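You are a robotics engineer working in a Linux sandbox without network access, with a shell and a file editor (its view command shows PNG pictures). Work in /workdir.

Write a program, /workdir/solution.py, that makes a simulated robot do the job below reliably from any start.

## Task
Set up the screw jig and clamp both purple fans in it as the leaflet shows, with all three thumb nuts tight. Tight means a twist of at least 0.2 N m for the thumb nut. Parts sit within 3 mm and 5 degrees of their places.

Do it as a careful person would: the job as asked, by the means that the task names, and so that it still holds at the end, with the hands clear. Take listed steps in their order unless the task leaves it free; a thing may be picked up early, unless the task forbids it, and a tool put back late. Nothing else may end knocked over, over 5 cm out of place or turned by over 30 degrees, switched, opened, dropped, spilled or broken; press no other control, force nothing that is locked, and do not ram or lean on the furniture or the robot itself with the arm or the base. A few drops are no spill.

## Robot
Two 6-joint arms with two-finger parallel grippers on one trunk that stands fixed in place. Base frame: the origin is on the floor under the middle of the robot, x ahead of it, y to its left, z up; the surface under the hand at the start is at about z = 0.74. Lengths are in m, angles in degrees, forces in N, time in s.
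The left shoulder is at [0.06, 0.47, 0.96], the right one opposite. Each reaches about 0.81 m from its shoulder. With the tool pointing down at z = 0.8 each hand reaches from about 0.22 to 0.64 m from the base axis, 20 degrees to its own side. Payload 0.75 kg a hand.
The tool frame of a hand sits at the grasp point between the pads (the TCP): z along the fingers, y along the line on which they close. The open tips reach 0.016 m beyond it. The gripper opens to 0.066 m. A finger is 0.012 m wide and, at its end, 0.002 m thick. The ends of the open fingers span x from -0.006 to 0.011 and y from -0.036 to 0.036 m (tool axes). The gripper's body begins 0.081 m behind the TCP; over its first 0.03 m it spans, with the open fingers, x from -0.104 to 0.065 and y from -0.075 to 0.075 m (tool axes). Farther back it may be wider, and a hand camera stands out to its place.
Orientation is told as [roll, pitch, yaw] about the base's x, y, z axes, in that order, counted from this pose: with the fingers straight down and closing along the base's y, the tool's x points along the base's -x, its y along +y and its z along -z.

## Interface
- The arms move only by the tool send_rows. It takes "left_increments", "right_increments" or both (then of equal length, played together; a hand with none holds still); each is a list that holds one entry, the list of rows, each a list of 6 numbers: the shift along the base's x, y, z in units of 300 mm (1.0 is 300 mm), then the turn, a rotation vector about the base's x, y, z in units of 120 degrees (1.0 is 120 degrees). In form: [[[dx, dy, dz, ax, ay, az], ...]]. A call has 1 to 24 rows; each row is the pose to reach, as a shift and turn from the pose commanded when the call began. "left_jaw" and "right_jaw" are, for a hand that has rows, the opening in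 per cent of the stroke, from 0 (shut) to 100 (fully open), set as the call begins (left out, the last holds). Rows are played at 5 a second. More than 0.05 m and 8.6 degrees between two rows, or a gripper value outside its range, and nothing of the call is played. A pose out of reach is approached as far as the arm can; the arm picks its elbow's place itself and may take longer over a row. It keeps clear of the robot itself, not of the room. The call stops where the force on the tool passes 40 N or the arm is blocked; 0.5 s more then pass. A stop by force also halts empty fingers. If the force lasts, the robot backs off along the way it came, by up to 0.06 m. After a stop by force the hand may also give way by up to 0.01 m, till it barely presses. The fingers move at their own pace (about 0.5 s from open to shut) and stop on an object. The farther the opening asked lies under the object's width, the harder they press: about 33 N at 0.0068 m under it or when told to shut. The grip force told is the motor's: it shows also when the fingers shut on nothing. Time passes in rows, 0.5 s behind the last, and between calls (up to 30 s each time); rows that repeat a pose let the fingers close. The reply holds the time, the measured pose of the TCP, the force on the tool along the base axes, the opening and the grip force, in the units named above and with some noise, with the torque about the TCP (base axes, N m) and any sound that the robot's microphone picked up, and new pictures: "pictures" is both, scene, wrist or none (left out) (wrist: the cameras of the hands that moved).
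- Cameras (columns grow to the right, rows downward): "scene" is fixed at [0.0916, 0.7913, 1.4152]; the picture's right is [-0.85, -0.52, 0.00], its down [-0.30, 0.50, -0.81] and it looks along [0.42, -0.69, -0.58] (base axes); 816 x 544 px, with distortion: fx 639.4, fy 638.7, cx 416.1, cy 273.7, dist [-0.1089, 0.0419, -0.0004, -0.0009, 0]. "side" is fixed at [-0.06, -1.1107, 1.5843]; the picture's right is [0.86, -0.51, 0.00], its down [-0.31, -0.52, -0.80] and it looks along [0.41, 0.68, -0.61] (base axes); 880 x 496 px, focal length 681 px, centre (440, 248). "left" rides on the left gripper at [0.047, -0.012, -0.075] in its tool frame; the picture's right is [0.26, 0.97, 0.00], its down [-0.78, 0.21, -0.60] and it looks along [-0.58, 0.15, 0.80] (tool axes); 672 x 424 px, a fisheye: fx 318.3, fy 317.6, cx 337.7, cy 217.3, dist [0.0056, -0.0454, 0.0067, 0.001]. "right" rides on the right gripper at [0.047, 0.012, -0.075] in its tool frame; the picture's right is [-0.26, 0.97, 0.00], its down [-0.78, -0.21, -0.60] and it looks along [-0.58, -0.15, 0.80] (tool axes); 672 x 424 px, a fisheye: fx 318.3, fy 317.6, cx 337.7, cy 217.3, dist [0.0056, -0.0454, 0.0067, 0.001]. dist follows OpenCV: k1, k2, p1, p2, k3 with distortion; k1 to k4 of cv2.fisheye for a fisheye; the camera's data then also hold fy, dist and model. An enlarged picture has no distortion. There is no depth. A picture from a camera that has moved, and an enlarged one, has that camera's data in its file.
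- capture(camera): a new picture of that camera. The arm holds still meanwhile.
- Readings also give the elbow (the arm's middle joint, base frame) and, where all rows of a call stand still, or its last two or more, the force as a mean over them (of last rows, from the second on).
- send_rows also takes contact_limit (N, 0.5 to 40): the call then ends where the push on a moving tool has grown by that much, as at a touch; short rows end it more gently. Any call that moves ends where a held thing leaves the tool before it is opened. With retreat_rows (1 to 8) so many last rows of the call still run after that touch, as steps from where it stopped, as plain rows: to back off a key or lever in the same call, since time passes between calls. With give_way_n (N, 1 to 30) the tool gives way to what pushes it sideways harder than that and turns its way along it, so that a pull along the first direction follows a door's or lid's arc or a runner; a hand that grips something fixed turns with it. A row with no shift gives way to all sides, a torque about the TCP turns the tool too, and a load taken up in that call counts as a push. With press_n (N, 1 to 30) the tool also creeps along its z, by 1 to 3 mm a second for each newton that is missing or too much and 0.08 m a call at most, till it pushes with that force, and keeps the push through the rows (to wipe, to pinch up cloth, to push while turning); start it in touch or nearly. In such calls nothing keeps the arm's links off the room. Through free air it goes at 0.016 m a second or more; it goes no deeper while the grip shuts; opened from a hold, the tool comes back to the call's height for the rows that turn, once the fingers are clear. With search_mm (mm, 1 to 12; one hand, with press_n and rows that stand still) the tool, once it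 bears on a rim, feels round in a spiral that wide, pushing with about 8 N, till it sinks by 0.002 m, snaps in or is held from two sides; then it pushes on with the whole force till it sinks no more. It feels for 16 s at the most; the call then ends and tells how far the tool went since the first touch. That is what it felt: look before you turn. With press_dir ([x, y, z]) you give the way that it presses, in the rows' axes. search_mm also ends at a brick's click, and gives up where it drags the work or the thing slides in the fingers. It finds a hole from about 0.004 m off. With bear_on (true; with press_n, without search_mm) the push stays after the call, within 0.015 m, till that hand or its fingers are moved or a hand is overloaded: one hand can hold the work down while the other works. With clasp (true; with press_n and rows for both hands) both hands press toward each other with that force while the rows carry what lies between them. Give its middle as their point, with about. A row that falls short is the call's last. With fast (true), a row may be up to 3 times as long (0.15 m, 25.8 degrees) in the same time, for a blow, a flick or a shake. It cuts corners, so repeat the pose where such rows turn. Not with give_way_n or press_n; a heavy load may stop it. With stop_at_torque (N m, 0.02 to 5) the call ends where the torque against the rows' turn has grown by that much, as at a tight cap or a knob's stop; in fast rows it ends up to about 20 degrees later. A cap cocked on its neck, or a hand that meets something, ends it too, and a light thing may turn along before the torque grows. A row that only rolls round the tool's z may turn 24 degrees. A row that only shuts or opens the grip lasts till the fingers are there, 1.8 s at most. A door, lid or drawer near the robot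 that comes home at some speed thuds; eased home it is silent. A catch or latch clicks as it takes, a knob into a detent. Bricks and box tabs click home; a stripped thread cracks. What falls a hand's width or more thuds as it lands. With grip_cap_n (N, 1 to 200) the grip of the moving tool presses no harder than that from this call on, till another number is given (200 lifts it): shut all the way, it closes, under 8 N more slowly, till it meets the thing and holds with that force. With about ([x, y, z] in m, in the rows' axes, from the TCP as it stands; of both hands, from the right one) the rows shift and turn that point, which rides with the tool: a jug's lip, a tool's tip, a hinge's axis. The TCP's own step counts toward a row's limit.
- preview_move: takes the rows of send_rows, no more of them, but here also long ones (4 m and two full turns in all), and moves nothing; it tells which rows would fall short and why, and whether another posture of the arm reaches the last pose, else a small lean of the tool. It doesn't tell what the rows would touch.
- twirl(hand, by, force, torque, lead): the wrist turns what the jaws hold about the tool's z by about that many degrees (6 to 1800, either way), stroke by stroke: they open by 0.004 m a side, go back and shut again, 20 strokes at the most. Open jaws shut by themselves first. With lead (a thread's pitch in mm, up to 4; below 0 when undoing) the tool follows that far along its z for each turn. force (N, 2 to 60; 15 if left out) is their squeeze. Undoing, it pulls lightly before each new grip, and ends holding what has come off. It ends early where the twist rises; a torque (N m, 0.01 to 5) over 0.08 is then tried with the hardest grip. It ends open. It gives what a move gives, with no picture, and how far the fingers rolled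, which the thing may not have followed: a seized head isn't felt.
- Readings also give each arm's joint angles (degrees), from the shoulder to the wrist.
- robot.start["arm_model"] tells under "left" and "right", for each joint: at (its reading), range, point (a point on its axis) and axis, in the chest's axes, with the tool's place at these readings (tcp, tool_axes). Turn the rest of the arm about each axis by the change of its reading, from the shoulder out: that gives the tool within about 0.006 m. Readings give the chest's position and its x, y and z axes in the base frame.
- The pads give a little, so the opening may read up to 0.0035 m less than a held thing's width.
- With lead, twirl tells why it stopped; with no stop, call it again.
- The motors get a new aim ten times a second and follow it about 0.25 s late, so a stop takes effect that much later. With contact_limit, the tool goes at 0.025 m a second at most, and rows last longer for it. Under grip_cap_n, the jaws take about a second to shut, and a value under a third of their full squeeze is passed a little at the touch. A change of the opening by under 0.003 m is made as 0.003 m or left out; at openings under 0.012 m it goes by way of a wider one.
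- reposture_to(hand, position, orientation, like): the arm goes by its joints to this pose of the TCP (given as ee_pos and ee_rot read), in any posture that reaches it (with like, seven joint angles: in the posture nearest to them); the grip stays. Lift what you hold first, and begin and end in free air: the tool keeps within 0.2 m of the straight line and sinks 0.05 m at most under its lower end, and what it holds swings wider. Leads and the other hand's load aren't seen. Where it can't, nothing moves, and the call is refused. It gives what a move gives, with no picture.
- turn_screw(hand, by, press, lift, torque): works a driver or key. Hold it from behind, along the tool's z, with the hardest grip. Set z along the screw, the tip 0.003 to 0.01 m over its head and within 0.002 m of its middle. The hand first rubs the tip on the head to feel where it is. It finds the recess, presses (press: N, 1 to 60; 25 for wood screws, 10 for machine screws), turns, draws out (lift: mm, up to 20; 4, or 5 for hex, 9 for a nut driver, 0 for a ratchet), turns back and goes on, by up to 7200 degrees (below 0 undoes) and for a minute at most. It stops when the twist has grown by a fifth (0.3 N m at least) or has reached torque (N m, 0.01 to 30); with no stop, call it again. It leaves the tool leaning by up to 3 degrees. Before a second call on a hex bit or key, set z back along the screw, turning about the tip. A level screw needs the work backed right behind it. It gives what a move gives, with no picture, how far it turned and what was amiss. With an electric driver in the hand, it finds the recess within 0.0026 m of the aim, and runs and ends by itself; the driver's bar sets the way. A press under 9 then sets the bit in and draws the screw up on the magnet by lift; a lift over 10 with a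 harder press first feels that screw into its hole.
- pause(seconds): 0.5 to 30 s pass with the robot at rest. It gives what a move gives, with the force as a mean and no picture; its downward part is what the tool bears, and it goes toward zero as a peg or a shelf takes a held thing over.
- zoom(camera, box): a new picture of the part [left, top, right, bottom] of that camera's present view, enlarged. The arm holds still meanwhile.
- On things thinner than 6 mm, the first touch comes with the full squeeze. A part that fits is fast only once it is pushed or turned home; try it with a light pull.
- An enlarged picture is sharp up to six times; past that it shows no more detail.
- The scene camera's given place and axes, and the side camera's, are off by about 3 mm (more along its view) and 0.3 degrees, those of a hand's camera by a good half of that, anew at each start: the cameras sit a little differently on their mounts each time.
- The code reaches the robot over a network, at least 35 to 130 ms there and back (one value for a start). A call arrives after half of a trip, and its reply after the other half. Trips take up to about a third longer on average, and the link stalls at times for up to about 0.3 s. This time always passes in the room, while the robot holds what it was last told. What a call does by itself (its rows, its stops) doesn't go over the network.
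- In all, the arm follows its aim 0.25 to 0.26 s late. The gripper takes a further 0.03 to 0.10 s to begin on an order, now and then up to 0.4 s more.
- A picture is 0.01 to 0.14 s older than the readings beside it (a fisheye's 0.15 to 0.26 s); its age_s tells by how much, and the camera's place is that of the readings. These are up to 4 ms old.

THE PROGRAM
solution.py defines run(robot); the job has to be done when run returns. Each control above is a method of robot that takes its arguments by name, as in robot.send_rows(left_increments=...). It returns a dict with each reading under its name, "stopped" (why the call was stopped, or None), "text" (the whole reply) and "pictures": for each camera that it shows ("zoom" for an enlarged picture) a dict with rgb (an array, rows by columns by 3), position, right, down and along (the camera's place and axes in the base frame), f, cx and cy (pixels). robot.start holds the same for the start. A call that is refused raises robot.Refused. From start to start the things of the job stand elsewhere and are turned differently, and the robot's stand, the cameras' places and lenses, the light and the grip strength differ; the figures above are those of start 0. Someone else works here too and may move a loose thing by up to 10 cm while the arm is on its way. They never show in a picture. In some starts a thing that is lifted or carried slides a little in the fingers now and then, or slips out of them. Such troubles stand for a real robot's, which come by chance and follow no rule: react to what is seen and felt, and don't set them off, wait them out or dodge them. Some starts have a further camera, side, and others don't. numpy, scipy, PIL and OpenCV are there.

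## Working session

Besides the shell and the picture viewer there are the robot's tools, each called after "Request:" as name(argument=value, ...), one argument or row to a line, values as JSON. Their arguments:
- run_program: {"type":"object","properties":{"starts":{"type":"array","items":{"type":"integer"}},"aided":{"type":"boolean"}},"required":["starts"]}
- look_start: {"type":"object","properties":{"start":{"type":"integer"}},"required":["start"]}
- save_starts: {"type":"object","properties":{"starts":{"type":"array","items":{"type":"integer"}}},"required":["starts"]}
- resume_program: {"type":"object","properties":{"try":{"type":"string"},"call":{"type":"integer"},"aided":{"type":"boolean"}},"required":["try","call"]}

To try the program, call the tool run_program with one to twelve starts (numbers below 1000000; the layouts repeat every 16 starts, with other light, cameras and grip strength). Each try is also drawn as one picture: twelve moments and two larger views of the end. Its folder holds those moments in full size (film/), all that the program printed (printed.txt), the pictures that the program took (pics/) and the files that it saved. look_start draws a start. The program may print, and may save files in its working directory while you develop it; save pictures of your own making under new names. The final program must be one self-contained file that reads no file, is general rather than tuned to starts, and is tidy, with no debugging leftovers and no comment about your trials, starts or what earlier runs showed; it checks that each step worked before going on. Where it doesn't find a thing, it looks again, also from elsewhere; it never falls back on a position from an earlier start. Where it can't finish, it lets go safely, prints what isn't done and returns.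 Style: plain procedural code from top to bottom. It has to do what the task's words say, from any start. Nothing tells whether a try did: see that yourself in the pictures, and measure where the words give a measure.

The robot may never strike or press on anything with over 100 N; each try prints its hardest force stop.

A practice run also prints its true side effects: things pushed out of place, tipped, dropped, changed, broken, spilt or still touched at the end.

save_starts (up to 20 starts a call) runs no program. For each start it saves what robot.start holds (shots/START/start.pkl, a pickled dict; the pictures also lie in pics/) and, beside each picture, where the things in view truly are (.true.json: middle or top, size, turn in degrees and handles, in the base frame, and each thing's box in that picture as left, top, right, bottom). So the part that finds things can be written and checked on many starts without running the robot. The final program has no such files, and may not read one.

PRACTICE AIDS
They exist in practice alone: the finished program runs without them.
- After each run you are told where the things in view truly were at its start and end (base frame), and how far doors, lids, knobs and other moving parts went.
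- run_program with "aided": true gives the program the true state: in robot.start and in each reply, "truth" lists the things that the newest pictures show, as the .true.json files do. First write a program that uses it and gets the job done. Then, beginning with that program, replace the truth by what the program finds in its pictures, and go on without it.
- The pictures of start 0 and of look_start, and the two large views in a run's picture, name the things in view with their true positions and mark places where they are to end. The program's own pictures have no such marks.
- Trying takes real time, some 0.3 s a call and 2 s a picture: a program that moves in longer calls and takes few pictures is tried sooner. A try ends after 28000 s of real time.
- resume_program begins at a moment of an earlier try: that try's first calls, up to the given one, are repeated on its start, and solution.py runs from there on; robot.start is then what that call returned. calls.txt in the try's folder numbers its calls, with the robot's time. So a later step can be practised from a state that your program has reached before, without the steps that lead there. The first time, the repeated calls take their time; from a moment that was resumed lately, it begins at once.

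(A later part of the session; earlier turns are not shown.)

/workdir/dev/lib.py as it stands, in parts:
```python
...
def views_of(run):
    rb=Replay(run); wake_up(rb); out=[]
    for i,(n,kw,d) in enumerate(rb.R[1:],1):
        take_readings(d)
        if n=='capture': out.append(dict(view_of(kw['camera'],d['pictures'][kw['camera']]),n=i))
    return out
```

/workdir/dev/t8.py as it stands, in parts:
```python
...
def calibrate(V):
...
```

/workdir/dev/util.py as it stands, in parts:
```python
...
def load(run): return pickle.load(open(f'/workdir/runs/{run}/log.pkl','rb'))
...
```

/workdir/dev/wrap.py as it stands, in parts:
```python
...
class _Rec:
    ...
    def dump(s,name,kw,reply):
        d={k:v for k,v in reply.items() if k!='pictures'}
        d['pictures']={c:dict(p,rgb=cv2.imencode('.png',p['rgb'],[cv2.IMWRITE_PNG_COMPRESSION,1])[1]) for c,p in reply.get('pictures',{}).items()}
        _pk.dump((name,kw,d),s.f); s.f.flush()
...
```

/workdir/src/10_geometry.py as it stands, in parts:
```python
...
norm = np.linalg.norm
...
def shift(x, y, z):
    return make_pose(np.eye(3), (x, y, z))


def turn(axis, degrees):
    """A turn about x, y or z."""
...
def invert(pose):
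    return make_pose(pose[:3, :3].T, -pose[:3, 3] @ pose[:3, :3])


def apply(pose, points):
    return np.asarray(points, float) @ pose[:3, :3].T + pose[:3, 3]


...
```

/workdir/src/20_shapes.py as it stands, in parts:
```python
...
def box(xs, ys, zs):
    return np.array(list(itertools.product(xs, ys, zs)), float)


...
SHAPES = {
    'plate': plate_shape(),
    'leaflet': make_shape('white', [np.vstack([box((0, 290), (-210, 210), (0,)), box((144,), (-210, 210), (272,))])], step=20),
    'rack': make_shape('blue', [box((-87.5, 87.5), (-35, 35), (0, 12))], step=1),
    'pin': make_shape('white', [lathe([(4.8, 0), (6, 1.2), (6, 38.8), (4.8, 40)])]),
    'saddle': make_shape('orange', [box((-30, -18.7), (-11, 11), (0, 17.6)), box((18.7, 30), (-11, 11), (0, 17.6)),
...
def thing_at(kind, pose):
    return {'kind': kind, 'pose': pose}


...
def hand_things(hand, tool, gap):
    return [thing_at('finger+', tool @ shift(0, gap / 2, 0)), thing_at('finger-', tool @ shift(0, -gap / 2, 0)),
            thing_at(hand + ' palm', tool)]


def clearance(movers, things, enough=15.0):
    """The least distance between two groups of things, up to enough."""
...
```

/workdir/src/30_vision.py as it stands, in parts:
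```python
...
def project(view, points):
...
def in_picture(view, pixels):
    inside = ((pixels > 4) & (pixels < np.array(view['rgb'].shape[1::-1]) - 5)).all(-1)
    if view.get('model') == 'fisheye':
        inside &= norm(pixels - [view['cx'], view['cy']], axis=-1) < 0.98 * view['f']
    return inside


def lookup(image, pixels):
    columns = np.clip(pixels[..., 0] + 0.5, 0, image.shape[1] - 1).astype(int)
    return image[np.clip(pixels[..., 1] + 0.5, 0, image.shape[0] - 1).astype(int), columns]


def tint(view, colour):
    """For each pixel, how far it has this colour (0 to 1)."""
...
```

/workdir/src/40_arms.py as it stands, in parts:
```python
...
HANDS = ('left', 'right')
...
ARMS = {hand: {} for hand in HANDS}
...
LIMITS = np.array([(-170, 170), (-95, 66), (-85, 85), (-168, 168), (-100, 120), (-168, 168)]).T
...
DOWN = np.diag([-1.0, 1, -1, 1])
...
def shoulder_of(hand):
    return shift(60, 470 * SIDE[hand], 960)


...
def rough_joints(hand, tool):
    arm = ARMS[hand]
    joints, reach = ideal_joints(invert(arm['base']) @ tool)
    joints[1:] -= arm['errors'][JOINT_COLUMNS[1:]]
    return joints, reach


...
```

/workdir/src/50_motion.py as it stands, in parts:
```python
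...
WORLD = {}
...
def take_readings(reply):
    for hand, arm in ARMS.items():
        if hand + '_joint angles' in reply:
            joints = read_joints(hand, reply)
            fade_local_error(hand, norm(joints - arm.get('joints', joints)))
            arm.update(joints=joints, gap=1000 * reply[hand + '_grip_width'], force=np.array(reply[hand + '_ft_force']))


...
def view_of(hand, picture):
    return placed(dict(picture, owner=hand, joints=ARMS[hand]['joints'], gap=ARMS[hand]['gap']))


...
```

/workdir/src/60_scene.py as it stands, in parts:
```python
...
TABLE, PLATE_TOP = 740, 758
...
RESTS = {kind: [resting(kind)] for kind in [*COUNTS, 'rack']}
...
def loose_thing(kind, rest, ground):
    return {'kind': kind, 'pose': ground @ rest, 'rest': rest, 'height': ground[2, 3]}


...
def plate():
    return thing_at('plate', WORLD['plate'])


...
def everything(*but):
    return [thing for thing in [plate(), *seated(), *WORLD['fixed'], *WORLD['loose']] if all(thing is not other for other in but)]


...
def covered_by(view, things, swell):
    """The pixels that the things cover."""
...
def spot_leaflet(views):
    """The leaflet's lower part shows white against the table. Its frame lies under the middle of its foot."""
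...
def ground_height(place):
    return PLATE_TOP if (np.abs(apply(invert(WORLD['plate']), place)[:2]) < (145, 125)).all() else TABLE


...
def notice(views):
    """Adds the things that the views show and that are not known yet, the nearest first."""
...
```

View /workdir/v/a.png

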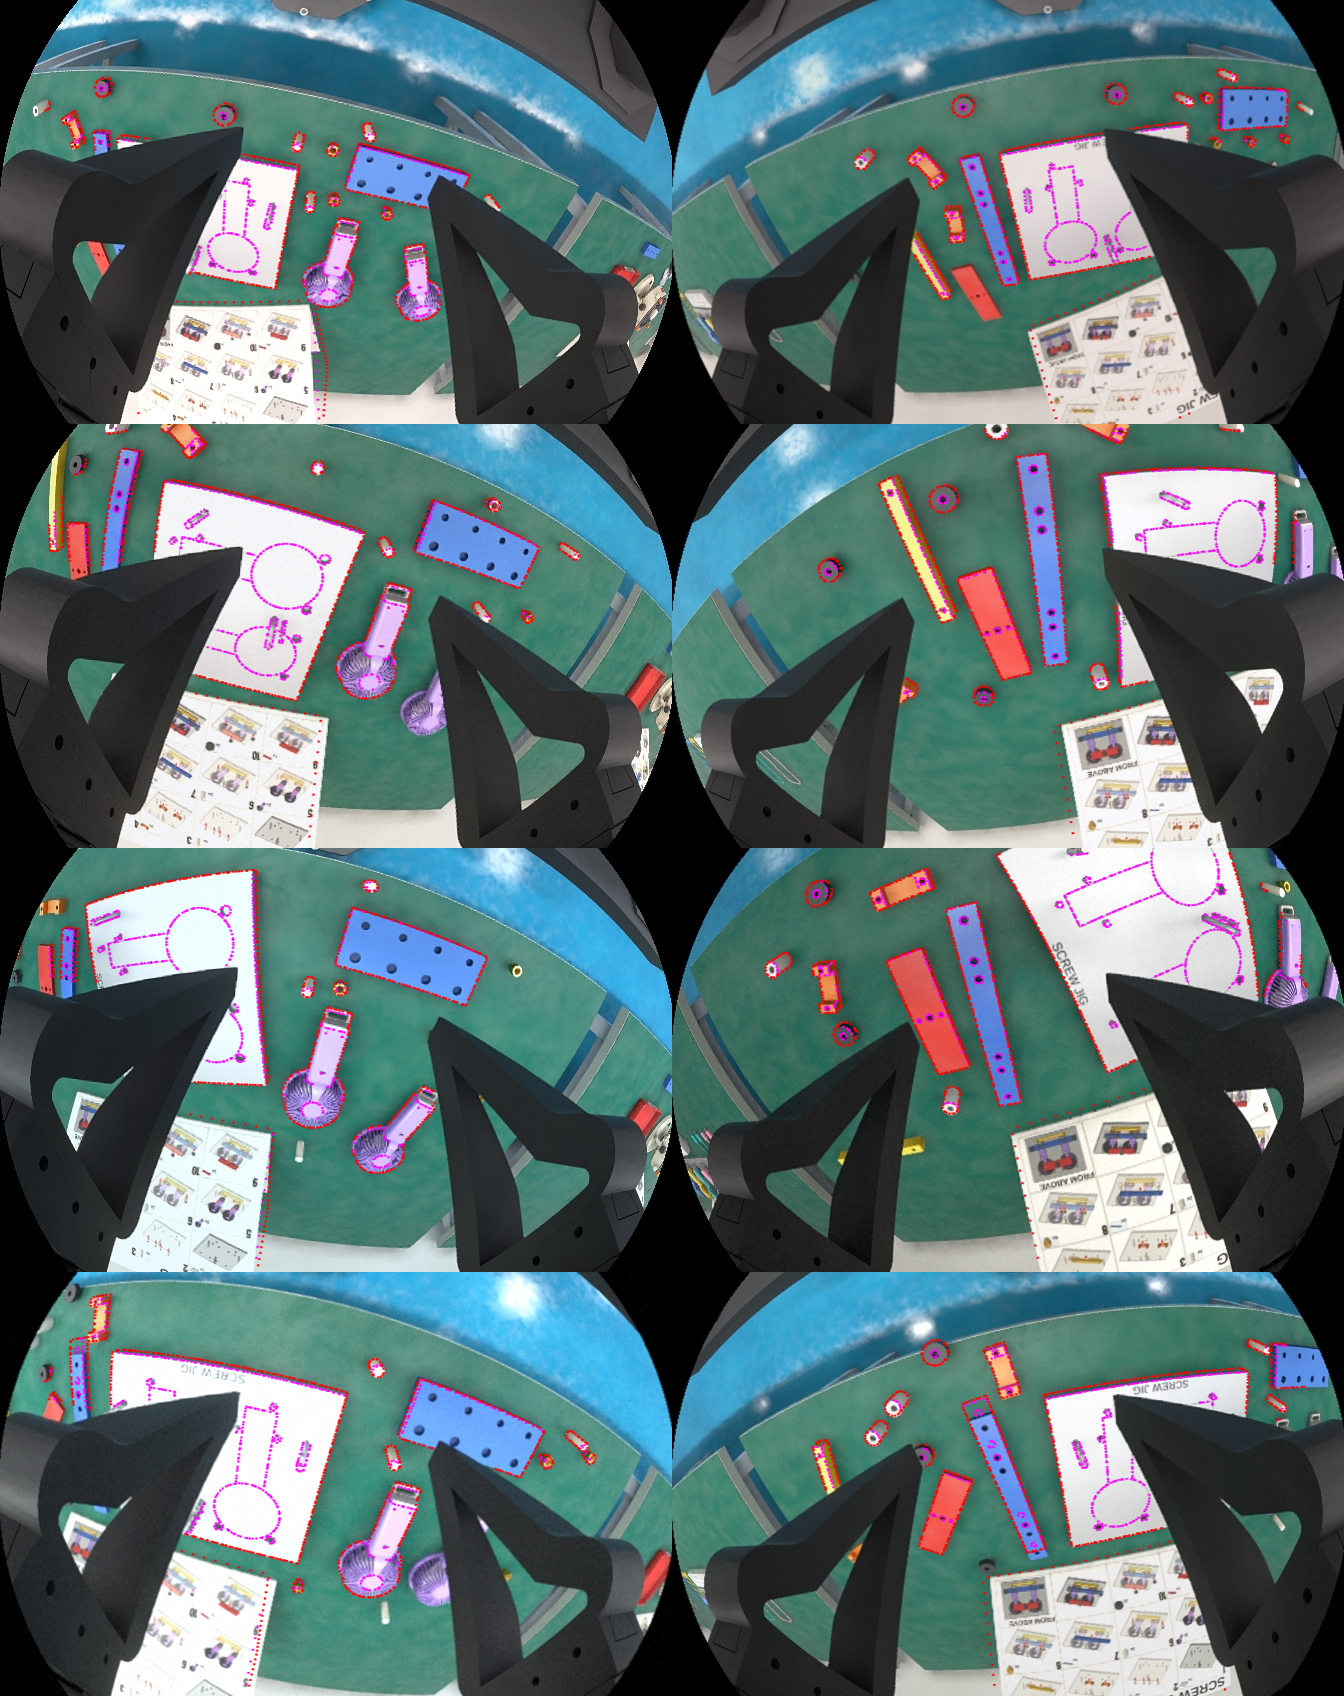

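```bash
cd /workdir
cat > src/70_plan.py <<'E'

# ---------------------------------------------------------------- choosing hands and grips
# A grip is the tool's pose in the part's frame. The tool may lean about the line on which the
# fingers close, which adds to the arm's reach.

ROUND = ('pin', 'sleeve', 'bush', 'nut')
# For each part: its width between the fingers, how far over its foot the fingertips stay, and where along it they may hold.
HOLDS = {'pin': (12, 21, (0,)), 'saddle': (22, 4, (-24, 24)), 'tail stop': (16, 4, (0, -22, 22)),
         'fan': (36, 11, (-64, -80)), 'sleeve': (20, 13, (0,)), 'bridge': (30, 1.5, (0, -25, 25)),
         'bush': (15, 10.5, (0,)), 'clamp bar': (42, 1, (0, -20, 20, -40, 40)), 'nut': (28.3, 7.5, (0,))}
# For each step of the leaflet: the part, the height over its seat at which it enters, and its seats on the plate.
STEPS = [('pin', 11, [shift(x, 92.3, -11) for x in (-99.3, -24.7, 24.7, 99.3)]),
         ('saddle', 12, [shift(x, -61.5, 0) for x in (-62, 62)]),
         ('tail stop', 12, [shift(0, -96.5, 0)]),
         ('fan', 12, [shift(x, 55, 0) @ turn('z', 90) for x in (-62, 62)]),
         ('sleeve', 57, [shift(x, -61.5, 0) for x in (-118, 118)]),
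         ('bridge', 24.5, [shift(0, -61.5, 32.5)]),
         ('bush', 9.5, [shift(x, -61.5, 33) for x in (-72.5, -51.5, 51.5, 72.5)]),
         ('clamp bar', 22.5, [shift(0, 55, 42.2)]),
         ('nut', 14.5, [shift(-118, -61.5, 42.5), shift(118, -61.5, 42.5), shift(0, 55, 50.2)])]
FULL_REACH, CRUISE, HOVER, STAND_OFF = 602, 895, 10, 55


def pointing(place, yaw=0, lean=0):
    return shift(*place) @ turn('z', yaw) @ turn('y', -lean) @ DOWN


def grips_of(kind):
    """Pairs of a grip and its cost."""
    _, tips, places = HOLDS[kind]
    grips = []
    for x, yaw, lean in itertools.product(places, (0, 180) if kind == 'fan' else (0,), range(-40, 61, 10)):
        grip = pointing((x, 0, 0), yaw, lean) @ shift(-3.4, 0, -8)
        lowest = apply(grip, [(-1.5, 0, 15.5), (8.35, 0, 15.5)])[:, 2].min()
        cost = (lean / 30) ** 2 + 1.5 * (lean < 0) + (kind != 'saddle') * ((x - places[0]) / 22) ** 2
        grips.append((shift(0, 0, tips - lowest) @ grip, cost))
    if kind in ROUND:
        grips += [(pointing((0, 0, tips + 6), 0, lean) @ shift(-3.4, 0, -13.5), 4.0) for lean in (-45, 35, 45, 55)]
    return grips


GRIPS = {kind: grips_of(kind) for kind in HOLDS}


def like_poses(kind, pose):
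    """The poses in which the part looks the same."""
    yaws = (0,) if kind == 'fan' else range(0, 360, 15) if kind in ROUND and abs(pose[2, 2]) > 0.9 else (0, 180)
    poses = [pose @ turn('z', yaw) for yaw in yaws]
    if kind in ('pin', 'sleeve') and abs(pose[2, 2]) < 0.9:
        poses += [other @ shift(0, 0, SHAPES[kind]['high'][2]) @ turn('y', 180) for other in poses]
    return poses


def strain(hand, tool):
    """How awkward the pose is for the arm; infinite if it is beyond it."""
    joints, reach = rough_joints(hand, tool)
    if reach > FULL_REACH or (joints < LIMITS[0]).any() or (joints > LIMITS[1]).any() or joints[4] < 12:
        return np.inf
    return (max(reach - 540, 0) / 30) ** 2 + (max(reach - 590, 0) / 6) ** 2 + (joints[3] / 90) ** 2 + (joints[5] / 180) ** 4


def room_for(hand, tool, gap, things):
    """How far the hand stays from these things; the fingertips may come closer to the table."""
    shapes = hand_things(hand, tool, gap)
    lows = [apply(shape['pose'], SHAPES[shape['kind']]['cloud'])[:, 2].min() - TABLE for shape in shapes]
    return min(lows[2] - 3, 4 * lows[0] + 4, 4 * lows[1] + 4, clearance(shapes, things, 8))


def crowding(hand, tool, kind, entry, others):
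    """The cost of working at this pose of the tool, for lack of room or of reach on the way in and out."""
    width = HOLDS[kind][0]
    above, behind = shift(0, 0, entry + HOVER) @ tool, tool @ shift(0, 0, -STAND_OFF)
    cost, room = max(strain(hand, above) - strain(hand, tool), 0) + 0.1 * strain(hand, behind), 8
    for pose, gap in ((tool, width + 10), (tool @ shift(0, 0, -25), width + 10), (behind, width + 10), (above, width)):
        if cost < np.inf and room > 1:
            room = min(room, room_for(hand, pose, gap, others))
    return cost + ((8 - room) / 3.5) ** 2 if room > 1 else np.inf


def station(kind, pose, entry, others):
    """A place where a part is taken or put, with what each hand and grip costs there at the least."""
    options = {}
    for hand in HANDS:
        if norm((pose - shoulder_of(hand))[:2, 3]) < 850:
            for number, (grip, _) in enumerate(GRIPS[kind]):
                costs = [(strain(hand, like @ grip), like) for like in like_poses(kind, pose) if (like @ grip)[2, 2] < -0.45]
                costs = sorted((pair for pair in costs if pair[0] < np.inf), key=lambda pair: pair[0])
                if costs:
                    options[hand, number] = costs
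    return {'kind': kind, 'pose': pose, 'entry': entry, 'others': others, 'options': options, 'checked': {}}


def best_stance(place, hand, number):
    """The cost and the part's pose for a hand and grip at a station."""
    if (hand, number) not in place['checked']:
        best = (np.inf, None)
        for cost, like in place['options'][hand, number]:
            if cost < best[0]:
                cost += crowding(hand, like @ GRIPS[place['kind']][number][0], place['kind'], place['entry'], place['others'])
                best = (cost, like) if cost < best[0] else best
        place['checked'][hand, number] = best
    return place['checked'][hand, number]


def plan_carry(source, goal, limit=np.inf):
    """The cheapest way to carry a part from one station to another, if it costs less than the limit."""
    grips, plan = GRIPS[source['kind']], None
    bounds = {key: grips[key[1]][1] + 0.5 * options[0][0] + goal['options'][key][0][0]
              for key, options in source['options'].items() if key in goal['options']}
    for hand, number in sorted(bounds, key=bounds.get):
        if bounds[hand, number] >= limit:
            break
        put_cost, put = best_stance(goal, hand, number)
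        take_cost, take = best_stance(source, hand, number) if put_cost < np.inf else (np.inf, None)
        if grips[number][1] + 0.5 * take_cost + put_cost < limit:
            limit = grips[number][1] + 0.5 * take_cost + put_cost
            plan = {'cost': limit, 'hand': hand, 'grip': grips[number][0], 'take': take, 'put': put, 'entry': goal['entry']}
    return plan


def is_table(points):
    """Whether the first survey showed bare table at these points."""
    seen = np.zeros(len(points), bool)
    for view, bare in WORLD['bare']:
        pixels = project(view, points)
        seen |= lookup(bare, pixels) & in_picture(view, pixels)
    return seen


def stopovers(thing, goal):
    """Free spots where the part could be set down on its way, those in the easiest reach of both arms first."""
    kind, others, rest = thing['kind'], everything(thing), RESTS[thing['kind']][0]
    spots = []
    for x, y, yaw in itertools.product(range(210, 640, 30), range(-420, 421, 30), (0,) if kind in ROUND else (0, 90)):
        far = max(min(norm((shoulder_of(hand)[:2, 3] - pose[:2, 3])) for hand in HANDS) for pose in (goal, thing['pose']))
        reach = max(norm(shoulder_of('left' if pose[1, 3] > 0 else 'right')[:2, 3] - (x, y)) for pose in (goal, thing['pose']))
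        spots.append((max(reach, min(far, 560)) + 0.1 * norm(goal[:2, 3] - (x, y)), x, y, yaw))
    for _, x, y, yaw in sorted(spots):
        ground = shift(x, y, ground_height((x, y, TABLE))) @ turn('z', yaw)
        spot = loose_thing(kind, rest, ground)
        low, high = SHAPES[kind]['low'] - 15, SHAPES[kind]['high'] + 15
        foot = apply(spot['pose'], box(np.linspace(low[0], high[0], 5), np.linspace(low[1], high[1], 3), (0,)))
        on_plate = apply(invert(WORLD['plate']), foot)
        if is_table(foot).all() if spot['height'] == TABLE else (np.abs(on_plate[:, :2]) < (145, 82)).all():
            if clearance([dict(spot, pose=shift(0, 0, 2) @ spot['pose'])], others[1:], 20) >= 20 and \
                    clearance([dict(spot, pose=shift(0, 0, 11) @ spot['pose'])], others[:1], 10.5) >= 10:
                yield spot


def plan_move(kind, entry, seats):
    """The next move towards filling the first of these seats: straight there, or to a stopover."""
    things = [thing for thing in WORLD['loose'] if thing['kind'] == kind]
    sources = [station(kind, thing['pose'], thing.get('entry', 0), everything(thing)) for thing in things]
    goal = station(kind, WORLD['plate'] @ seats[0], entry, everything(*(thing for thing in things if 'entry' in thing)))
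    best, limit = None, np.inf
    for thing, source in zip(things, sources):
        plan = plan_carry(source, goal, limit)
        if plan:
            best, limit = dict(plan, thing=thing, seat=seats[0]), plan['cost']
    if limit < 7 or not things:
        return best
    thing, source = min(zip(things, sources), key=lambda pair: norm((pair[0]['pose'] - goal['pose'])[:3, 3]) + 1e4 * (not pair[1]['options']))
    spots = [dict(loose_thing(kind, np.eye(4), WORLD['plate'] @ seat), entry=entry) for seat in seats[1:]]
    for spot in spots + list(itertools.islice(stopovers(thing, goal['pose']), 8)):
        between = station(kind, spot['pose'], spot.get('entry', 0), everything(thing))
        extra = 3 + 4 * thing.get('moves', 0) + 1.5 * ('entry' in spot)
        second = plan_carry(between, goal, limit - extra)
        first = second and plan_carry(source, between, limit - extra - second['cost'])
        if first:
            best, limit = dict(first, thing=thing, spot=spot), first['cost'] + second['cost'] + extra
    return best


def hardest_first(kind, seats):
    """The seats that lie farthest from the parts come first."""
    places = [thing['pose'][:2, 3] for thing in WORLD['loose'] if thing['kind'] == kind and 'moves' not in thing]
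    home = shoulder_of('left' if sum(place[1] - WORLD['plate'][1, 3] for place in places) > 0 else 'right')
    return sorted(seats, key=lambda seat: -norm((WORLD['plate'] @ seat - home)[:2, 3]))
E
cat > dev/t9.py <<'E'
exec(open('/workdir/dev/t8.py').read().split("if __name__")[0])
def world_of(run):
    fn=f'/workdir/dev/cache_{run}.pkl'
    if os.path.exists(fn):
        W,A=pickle.load(open(fn,'rb')); WORLD.clear(); WORLD.update(W); [ARMS[h].update(A[h]) for h in HANDS]; return
    V=views_of(run); st=WORLD['robot'].start; take_readings(st); V+=[view_of(h,st['pictures'][h]) for h in HANDS]
    V=calibrate(V); WORLD['fixed']=[spot_leaflet(V)]; notice(V)
    WORLD['bare']=[(dict(v,rgb=np.zeros((424,672,0))),(tint(v,'table')>0.5)|covered_by(v,WORLD['loose'],4)&~covered_by(v,[],0)) for v in V]
    pickle.dump(({k:v for k,v in WORLD.items() if k!='robot'},ARMS),open(fn,'wb'))
def describe(p):
    h=p['hand']; ta,pu=p['take']@p['grip'],p['put']@p['grip']
    return '%s%s %.1f lean%d x%d r%d/%d'%(h[0].upper(),'' if 'seat' in p else '>seat' if 'entry' in p['spot'] else '>(%d,%d,%d)'%tuple(p['put'][:3,3]),p['cost'],round(np.degrees(np.arctan2(p['grip'][2,0]*-1,-p['grip'][2,2]))),apply(p['grip'],(3.4,0,8))[0],rough_joints(h,ta)[1],rough_joints(h,pu)[1])
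if __name__=='__main__':
  say=lambda *a:None
  for run in sys.argv[1:]:
    world_of(run); t=time.time(); print('=====',run)
    for kind,entry,seats in STEPS:
        out=[]; seats=hardest_first(kind,seats)
        for _ in range(10):
            if not seats: break
            p=plan_move(kind,entry,seats)
            if not p: out.append('NONE' if any(t['kind']==kind for t in WORLD['loose']) else 'none'); WORLD['seated'].append(thing_at(kind,seats.pop(0))); continue
            out.append(describe(p)); WORLD['loose']=[t for t in WORLD['loose'] if t is not p['thing']]
            if 'seat' in p: WORLD['seated'].append(thing_at(kind,seats.pop(0)))
            else: WORLD['loose'].append(dict(p['spot'],moves=p['thing'].get('moves',0)+1))
        print(kind,' | '.join(out))
    print('%.0f s'%(time.time()-t))
E
python3 dev/t9.py 011_start3 011_start4 011_start8 011_start18 2>&1 | grep -v plate
```

```text
===== 011_start3
pin R 1.8 lean40 x0 r513/539 | R 3.7 lean50 x0 r551/557 | NONE | L 4.4 lean50 x0 r533/572
saddle R 3.2 lean30 x-24 r405/561 | R 1.4 lean10 x-24 r347/528
tail stop R 1.7 lean10 x0 r526/554
fan L>seat 6.3 lean40 x-80 r466/575 | R 8.1 lean50 x-80 r573/476 | L 6.3 lean40 x-80 r449/575
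sleeve R 3.5 lean40 x0 r511/572 | R 0.0 lean0 x0 r339/531
bridge R 1.1 lean20 x0 r491/559
bush R 6.9 lean35 x-3 r566/437 | L>(360,30,740) 0.0 lean0 x0 r521/529 | R 4.2 lean10 x0 r550/540 | L 6.7 lean35 x-3 r519/523 | L 6.7 lean35 x-3 r479/512
clamp bar none
nut R 2.7 lean40 x0 r515/562 | L 0.6 lean20 x0 r516/529 | R 0.0 lean0 x0 r380/535
11 s
===== 011_start4
pin L 2.5 lean40 x0 r502/558 | L 1.5 lean30 x0 r446/550 | L 0.2 lean10 x0 r375/546 | L 0.0 lean0 x0 r253/522
saddle R 4.2 lean40 x-24 r484/561 | R 1.5 lean10 x-24 r396/546
tail stop R 2.1 lean20 x0 r304/549
fan NONE | L 3.1 lean20 x-64 r581/568
sleeve R 5.0 lean40 x0 r520/577 | R 0.1 lean10 x0 r331/517
bridge R 1.8 lean30 x0 r424/556
bush L 9.4 lean55 x-4 r521/580 | L 8.5 lean55 x-4 r529/564 | L 6.7 lean35 x-3 r432/539 | L 6.9 lean35 x-3 r367/532
clamp bar NONE
nut R 3.4 lean50 x0 r532/554 | R 3.8 lean50 x0 r474/552 | R 0.2 lean10 x0 r273/519
12 s
===== 011_start8
pin L 2.0 lean40 x0 r512/541 | L 1.2 lean30 x0 r432/535 | L 0.5 lean20 x0 r356/542 | none
saddle R 1.6 lean10 x-24 r333/550 | R 1.3 lean0 x24 r353/514
tail stop none
fan NONE | L>(510,199,742) 1.6 lean0 x-64 r571/564 | L 3.0 lean40 x-64 r489/568
sleeve R 1.4 lean30 x0 r492/555 | R 0.0 lean0 x0 r338/442
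bridge R 0.3 lean10 x0 r486/517
bush R 7.9 lean45 x-3 r558/543 | L>(330,30,740) 0.0 lean0 x0 r451/518 | R 4.9 lean10 x0 r533/563 | L>(330,30,740) 0.0 lean0 x0 r481/518 | R 4.1 lean10 x0 r533/468 | none
clamp bar R 0.6 lean20 x0 r412/545
nut R 1.7 lean30 x0 r409/556 | R 0.5 lean20 x0 r384/543 | R 0.0 lean0 x0 r285/446
16 s
===== 011_start18
pin R 1.0 lean30 x0 r424/542 | L>(330,90,740) 0.0 lean0 x0 r464/464 | R 2.8 lean40 x0 r492/567 | L 3.0 lean40 x0 r456/566 | L 1.3 lean30 x0 r396/541
saddle R 3.3 lean20 x-24 r365/575 | R 1.3 lean0 x-24 r425/536
tail stop R 1.6 lean10 x0 r542/550
fan NONE | L 0.5 lean20 x-64 r465/540
sleeve R 3.4 lean40 x0 r506/570 | R 0.0 lean0 x0 r337/515
bridge R 0.7 lean20 x0 r436/548
bush R 6.5 lean35 x-3 r527/424 | L 6.8 lean35 x-3 r463/520 | L 4.1 lean10 x0 r340/528 | L 4.1 lean10 x0 r231/514
clamp bar R 5.6 lean40 x-20 r464/583
nut R 3.1 lean40 x0 r471/563 | R 2.2 lean40 x0 r460/546 | R 0.0 lean0 x0 r349/519
8 s
```

```bash
cd /workdir && ls -la src dev && wc -l src/*.py && cat build.sh
```

```text
dev:
total 21880
drwxr-xr-x  2 agent agent    4096 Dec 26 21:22 .
drwxr-xr-x 10 agent agent    4096 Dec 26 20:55 ..
-rw-r--r--  1 agent agent    1251 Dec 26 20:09 base.py
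-rw-r--r--  1 agent agent 4065384 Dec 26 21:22 cache_011_start18.pkl
-rw-r--r--  1 agent agent 4065015 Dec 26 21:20 cache_011_start3.pkl
-rw-r--r--  1 agent agent 4065183 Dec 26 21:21 cache_011_start4.pkl
-rw-r--r--  1 agent agent 4064625 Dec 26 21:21 cache_011_start8.pkl
-rw-r--r--  1 agent agent    1675 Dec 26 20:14 cam.py
-rw-r--r--  1 agent agent    6158 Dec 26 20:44 dim.py
-rw-r--r--  1 agent agent    1578 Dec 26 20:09 e2.py
-rw-r--r--  1 agent agent    1725 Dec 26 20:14 e3.py
-rw-r--r--  1 agent agent    1235 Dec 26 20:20 e4.py
-rw-r--r--  1 agent agent    1233 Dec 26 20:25 e5.py
-rw-r--r--  1 agent agent    3330 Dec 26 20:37 e8.py
-rw-r--r--  1 agent agent    2315 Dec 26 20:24 kin.py
-rw-r--r--  1 agent agent    5020 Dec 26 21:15 lib.py
-rw-r--r--  1 agent agent    3332 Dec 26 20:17 m1.py
-rw-r--r--  1 agent agent     536 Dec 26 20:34 m10.py
-rw-r--r--  1 agent agent    1357 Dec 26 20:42 m11.py
-rw-r--r--  1 agent agent    3817 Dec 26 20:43 m12.pkl
-rw-r--r--  1 agent agent     862 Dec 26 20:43 m12.py
-rw-r--r--  1 agent agent     457 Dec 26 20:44 m13.pkl
-rw-r--r--  1 agent agent    3108 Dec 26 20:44 m13.py
-rw-r--r--  1 agent agent 5421620 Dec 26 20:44 m14.pkl
-rw-r--r--  1 agent agent    1248 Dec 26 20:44 m14.py
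-rw-r--r--  1 agent agent  480805 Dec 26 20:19 m2.pkl
-rw-r--r--  1 agent agent    1344 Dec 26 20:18 m2.py
-rw-r--r--  1 agent agent     699 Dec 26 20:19 m3.py
-rw-r--r--  1 agent agent     753 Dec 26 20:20 m4.py
-rw-r--r--  1 agent agent     679 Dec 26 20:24 m5.py
-rw-r--r--  1 agent agent     543 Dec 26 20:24 m6.py
-rw-r--r--  1 agent agent     858 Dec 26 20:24 m7.py
-rw-r--r--  1 agent agent     660 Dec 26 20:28 m8.py
-rw-r--r--  1 agent agent    2081 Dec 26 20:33 m9.py
-rw-r--r--  1 agent agent     387 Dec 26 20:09 t1.py
-rw-r--r--  1 agent agent     863 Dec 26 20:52 t2.py
-rw-r--r--  1 agent agent    1864 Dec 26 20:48 t3.py
-rw-r--r--  1 agent agent    2348 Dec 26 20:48 t4.py
-rw-r--r--  1 agent agent   37282 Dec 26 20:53 t5.pkl
-rw-r--r--  1 agent agent     885 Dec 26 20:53 t5.py
-rw-r--r--  1 agent agent     637 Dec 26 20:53 t6.py
-rw-r--r--  1 agent agent     959 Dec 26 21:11 t7.py
-rw-r--r--  1 agent agent    1524 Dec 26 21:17 t8.py
-rw-r--r--  1 agent agent    1869 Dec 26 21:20 t9.py
-rw-r--r--  1 agent agent    1580 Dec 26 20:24 util.py
-rw-r--r--  1 agent agent    7674 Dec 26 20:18 vis0.py
-rw-r--r--  1 agent agent    1360 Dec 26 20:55 wrap.py
-rw-r--r--  1 agent agent    1386 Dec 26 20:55 x1.py
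-rw-r--r--  1 agent agent    1518 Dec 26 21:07 x2.py
-rw-r--r--  1 agent agent     564 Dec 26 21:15 x3.py

src:
total 80
drwxr-xr-x  2 agent agent  4096 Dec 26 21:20 .
drwxr-xr-x 10 agent agent  4096 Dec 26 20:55 ..
-rw-r--r--  1 agent agent  2427 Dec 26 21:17 10_geometry.py
-rw-r--r--  1 agent agent  9733 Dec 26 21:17 20_shapes.py
-rw-r--r--  1 agent agent 12621 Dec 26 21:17 30_vision.py
-rw-r--r--  1 agent agent  6030 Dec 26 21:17 40_arms.py
-rw-r--r--  1 agent agent  6165 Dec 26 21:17 50_motion.py
-rw-r--r--  1 agent agent 10319 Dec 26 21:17 60_scene.py
-rw-r--r--  1 agent agent 10032 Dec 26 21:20 70_plan.py
   81 src/10_geometry.py
  200 src/20_shapes.py
  228 src/30_vision.py
  141 src/40_arms.py
  146 src/50_motion.py
  199 src/60_scene.py
  178 src/70_plan.py
 1173 total
#!/bin/bash
# build.sh            -> final solution ; build.sh dev [extra files] -> with the development wrapper
cd /workdir
if [ "$1" = dev ]; then shift; cat src/*.py "$@" dev/wrap.py > solution.py; else cat src/*.py | python3 dev/strip.py > solution.py; fi
python3 -m py_compile solution.py && wc -l solution.py
```

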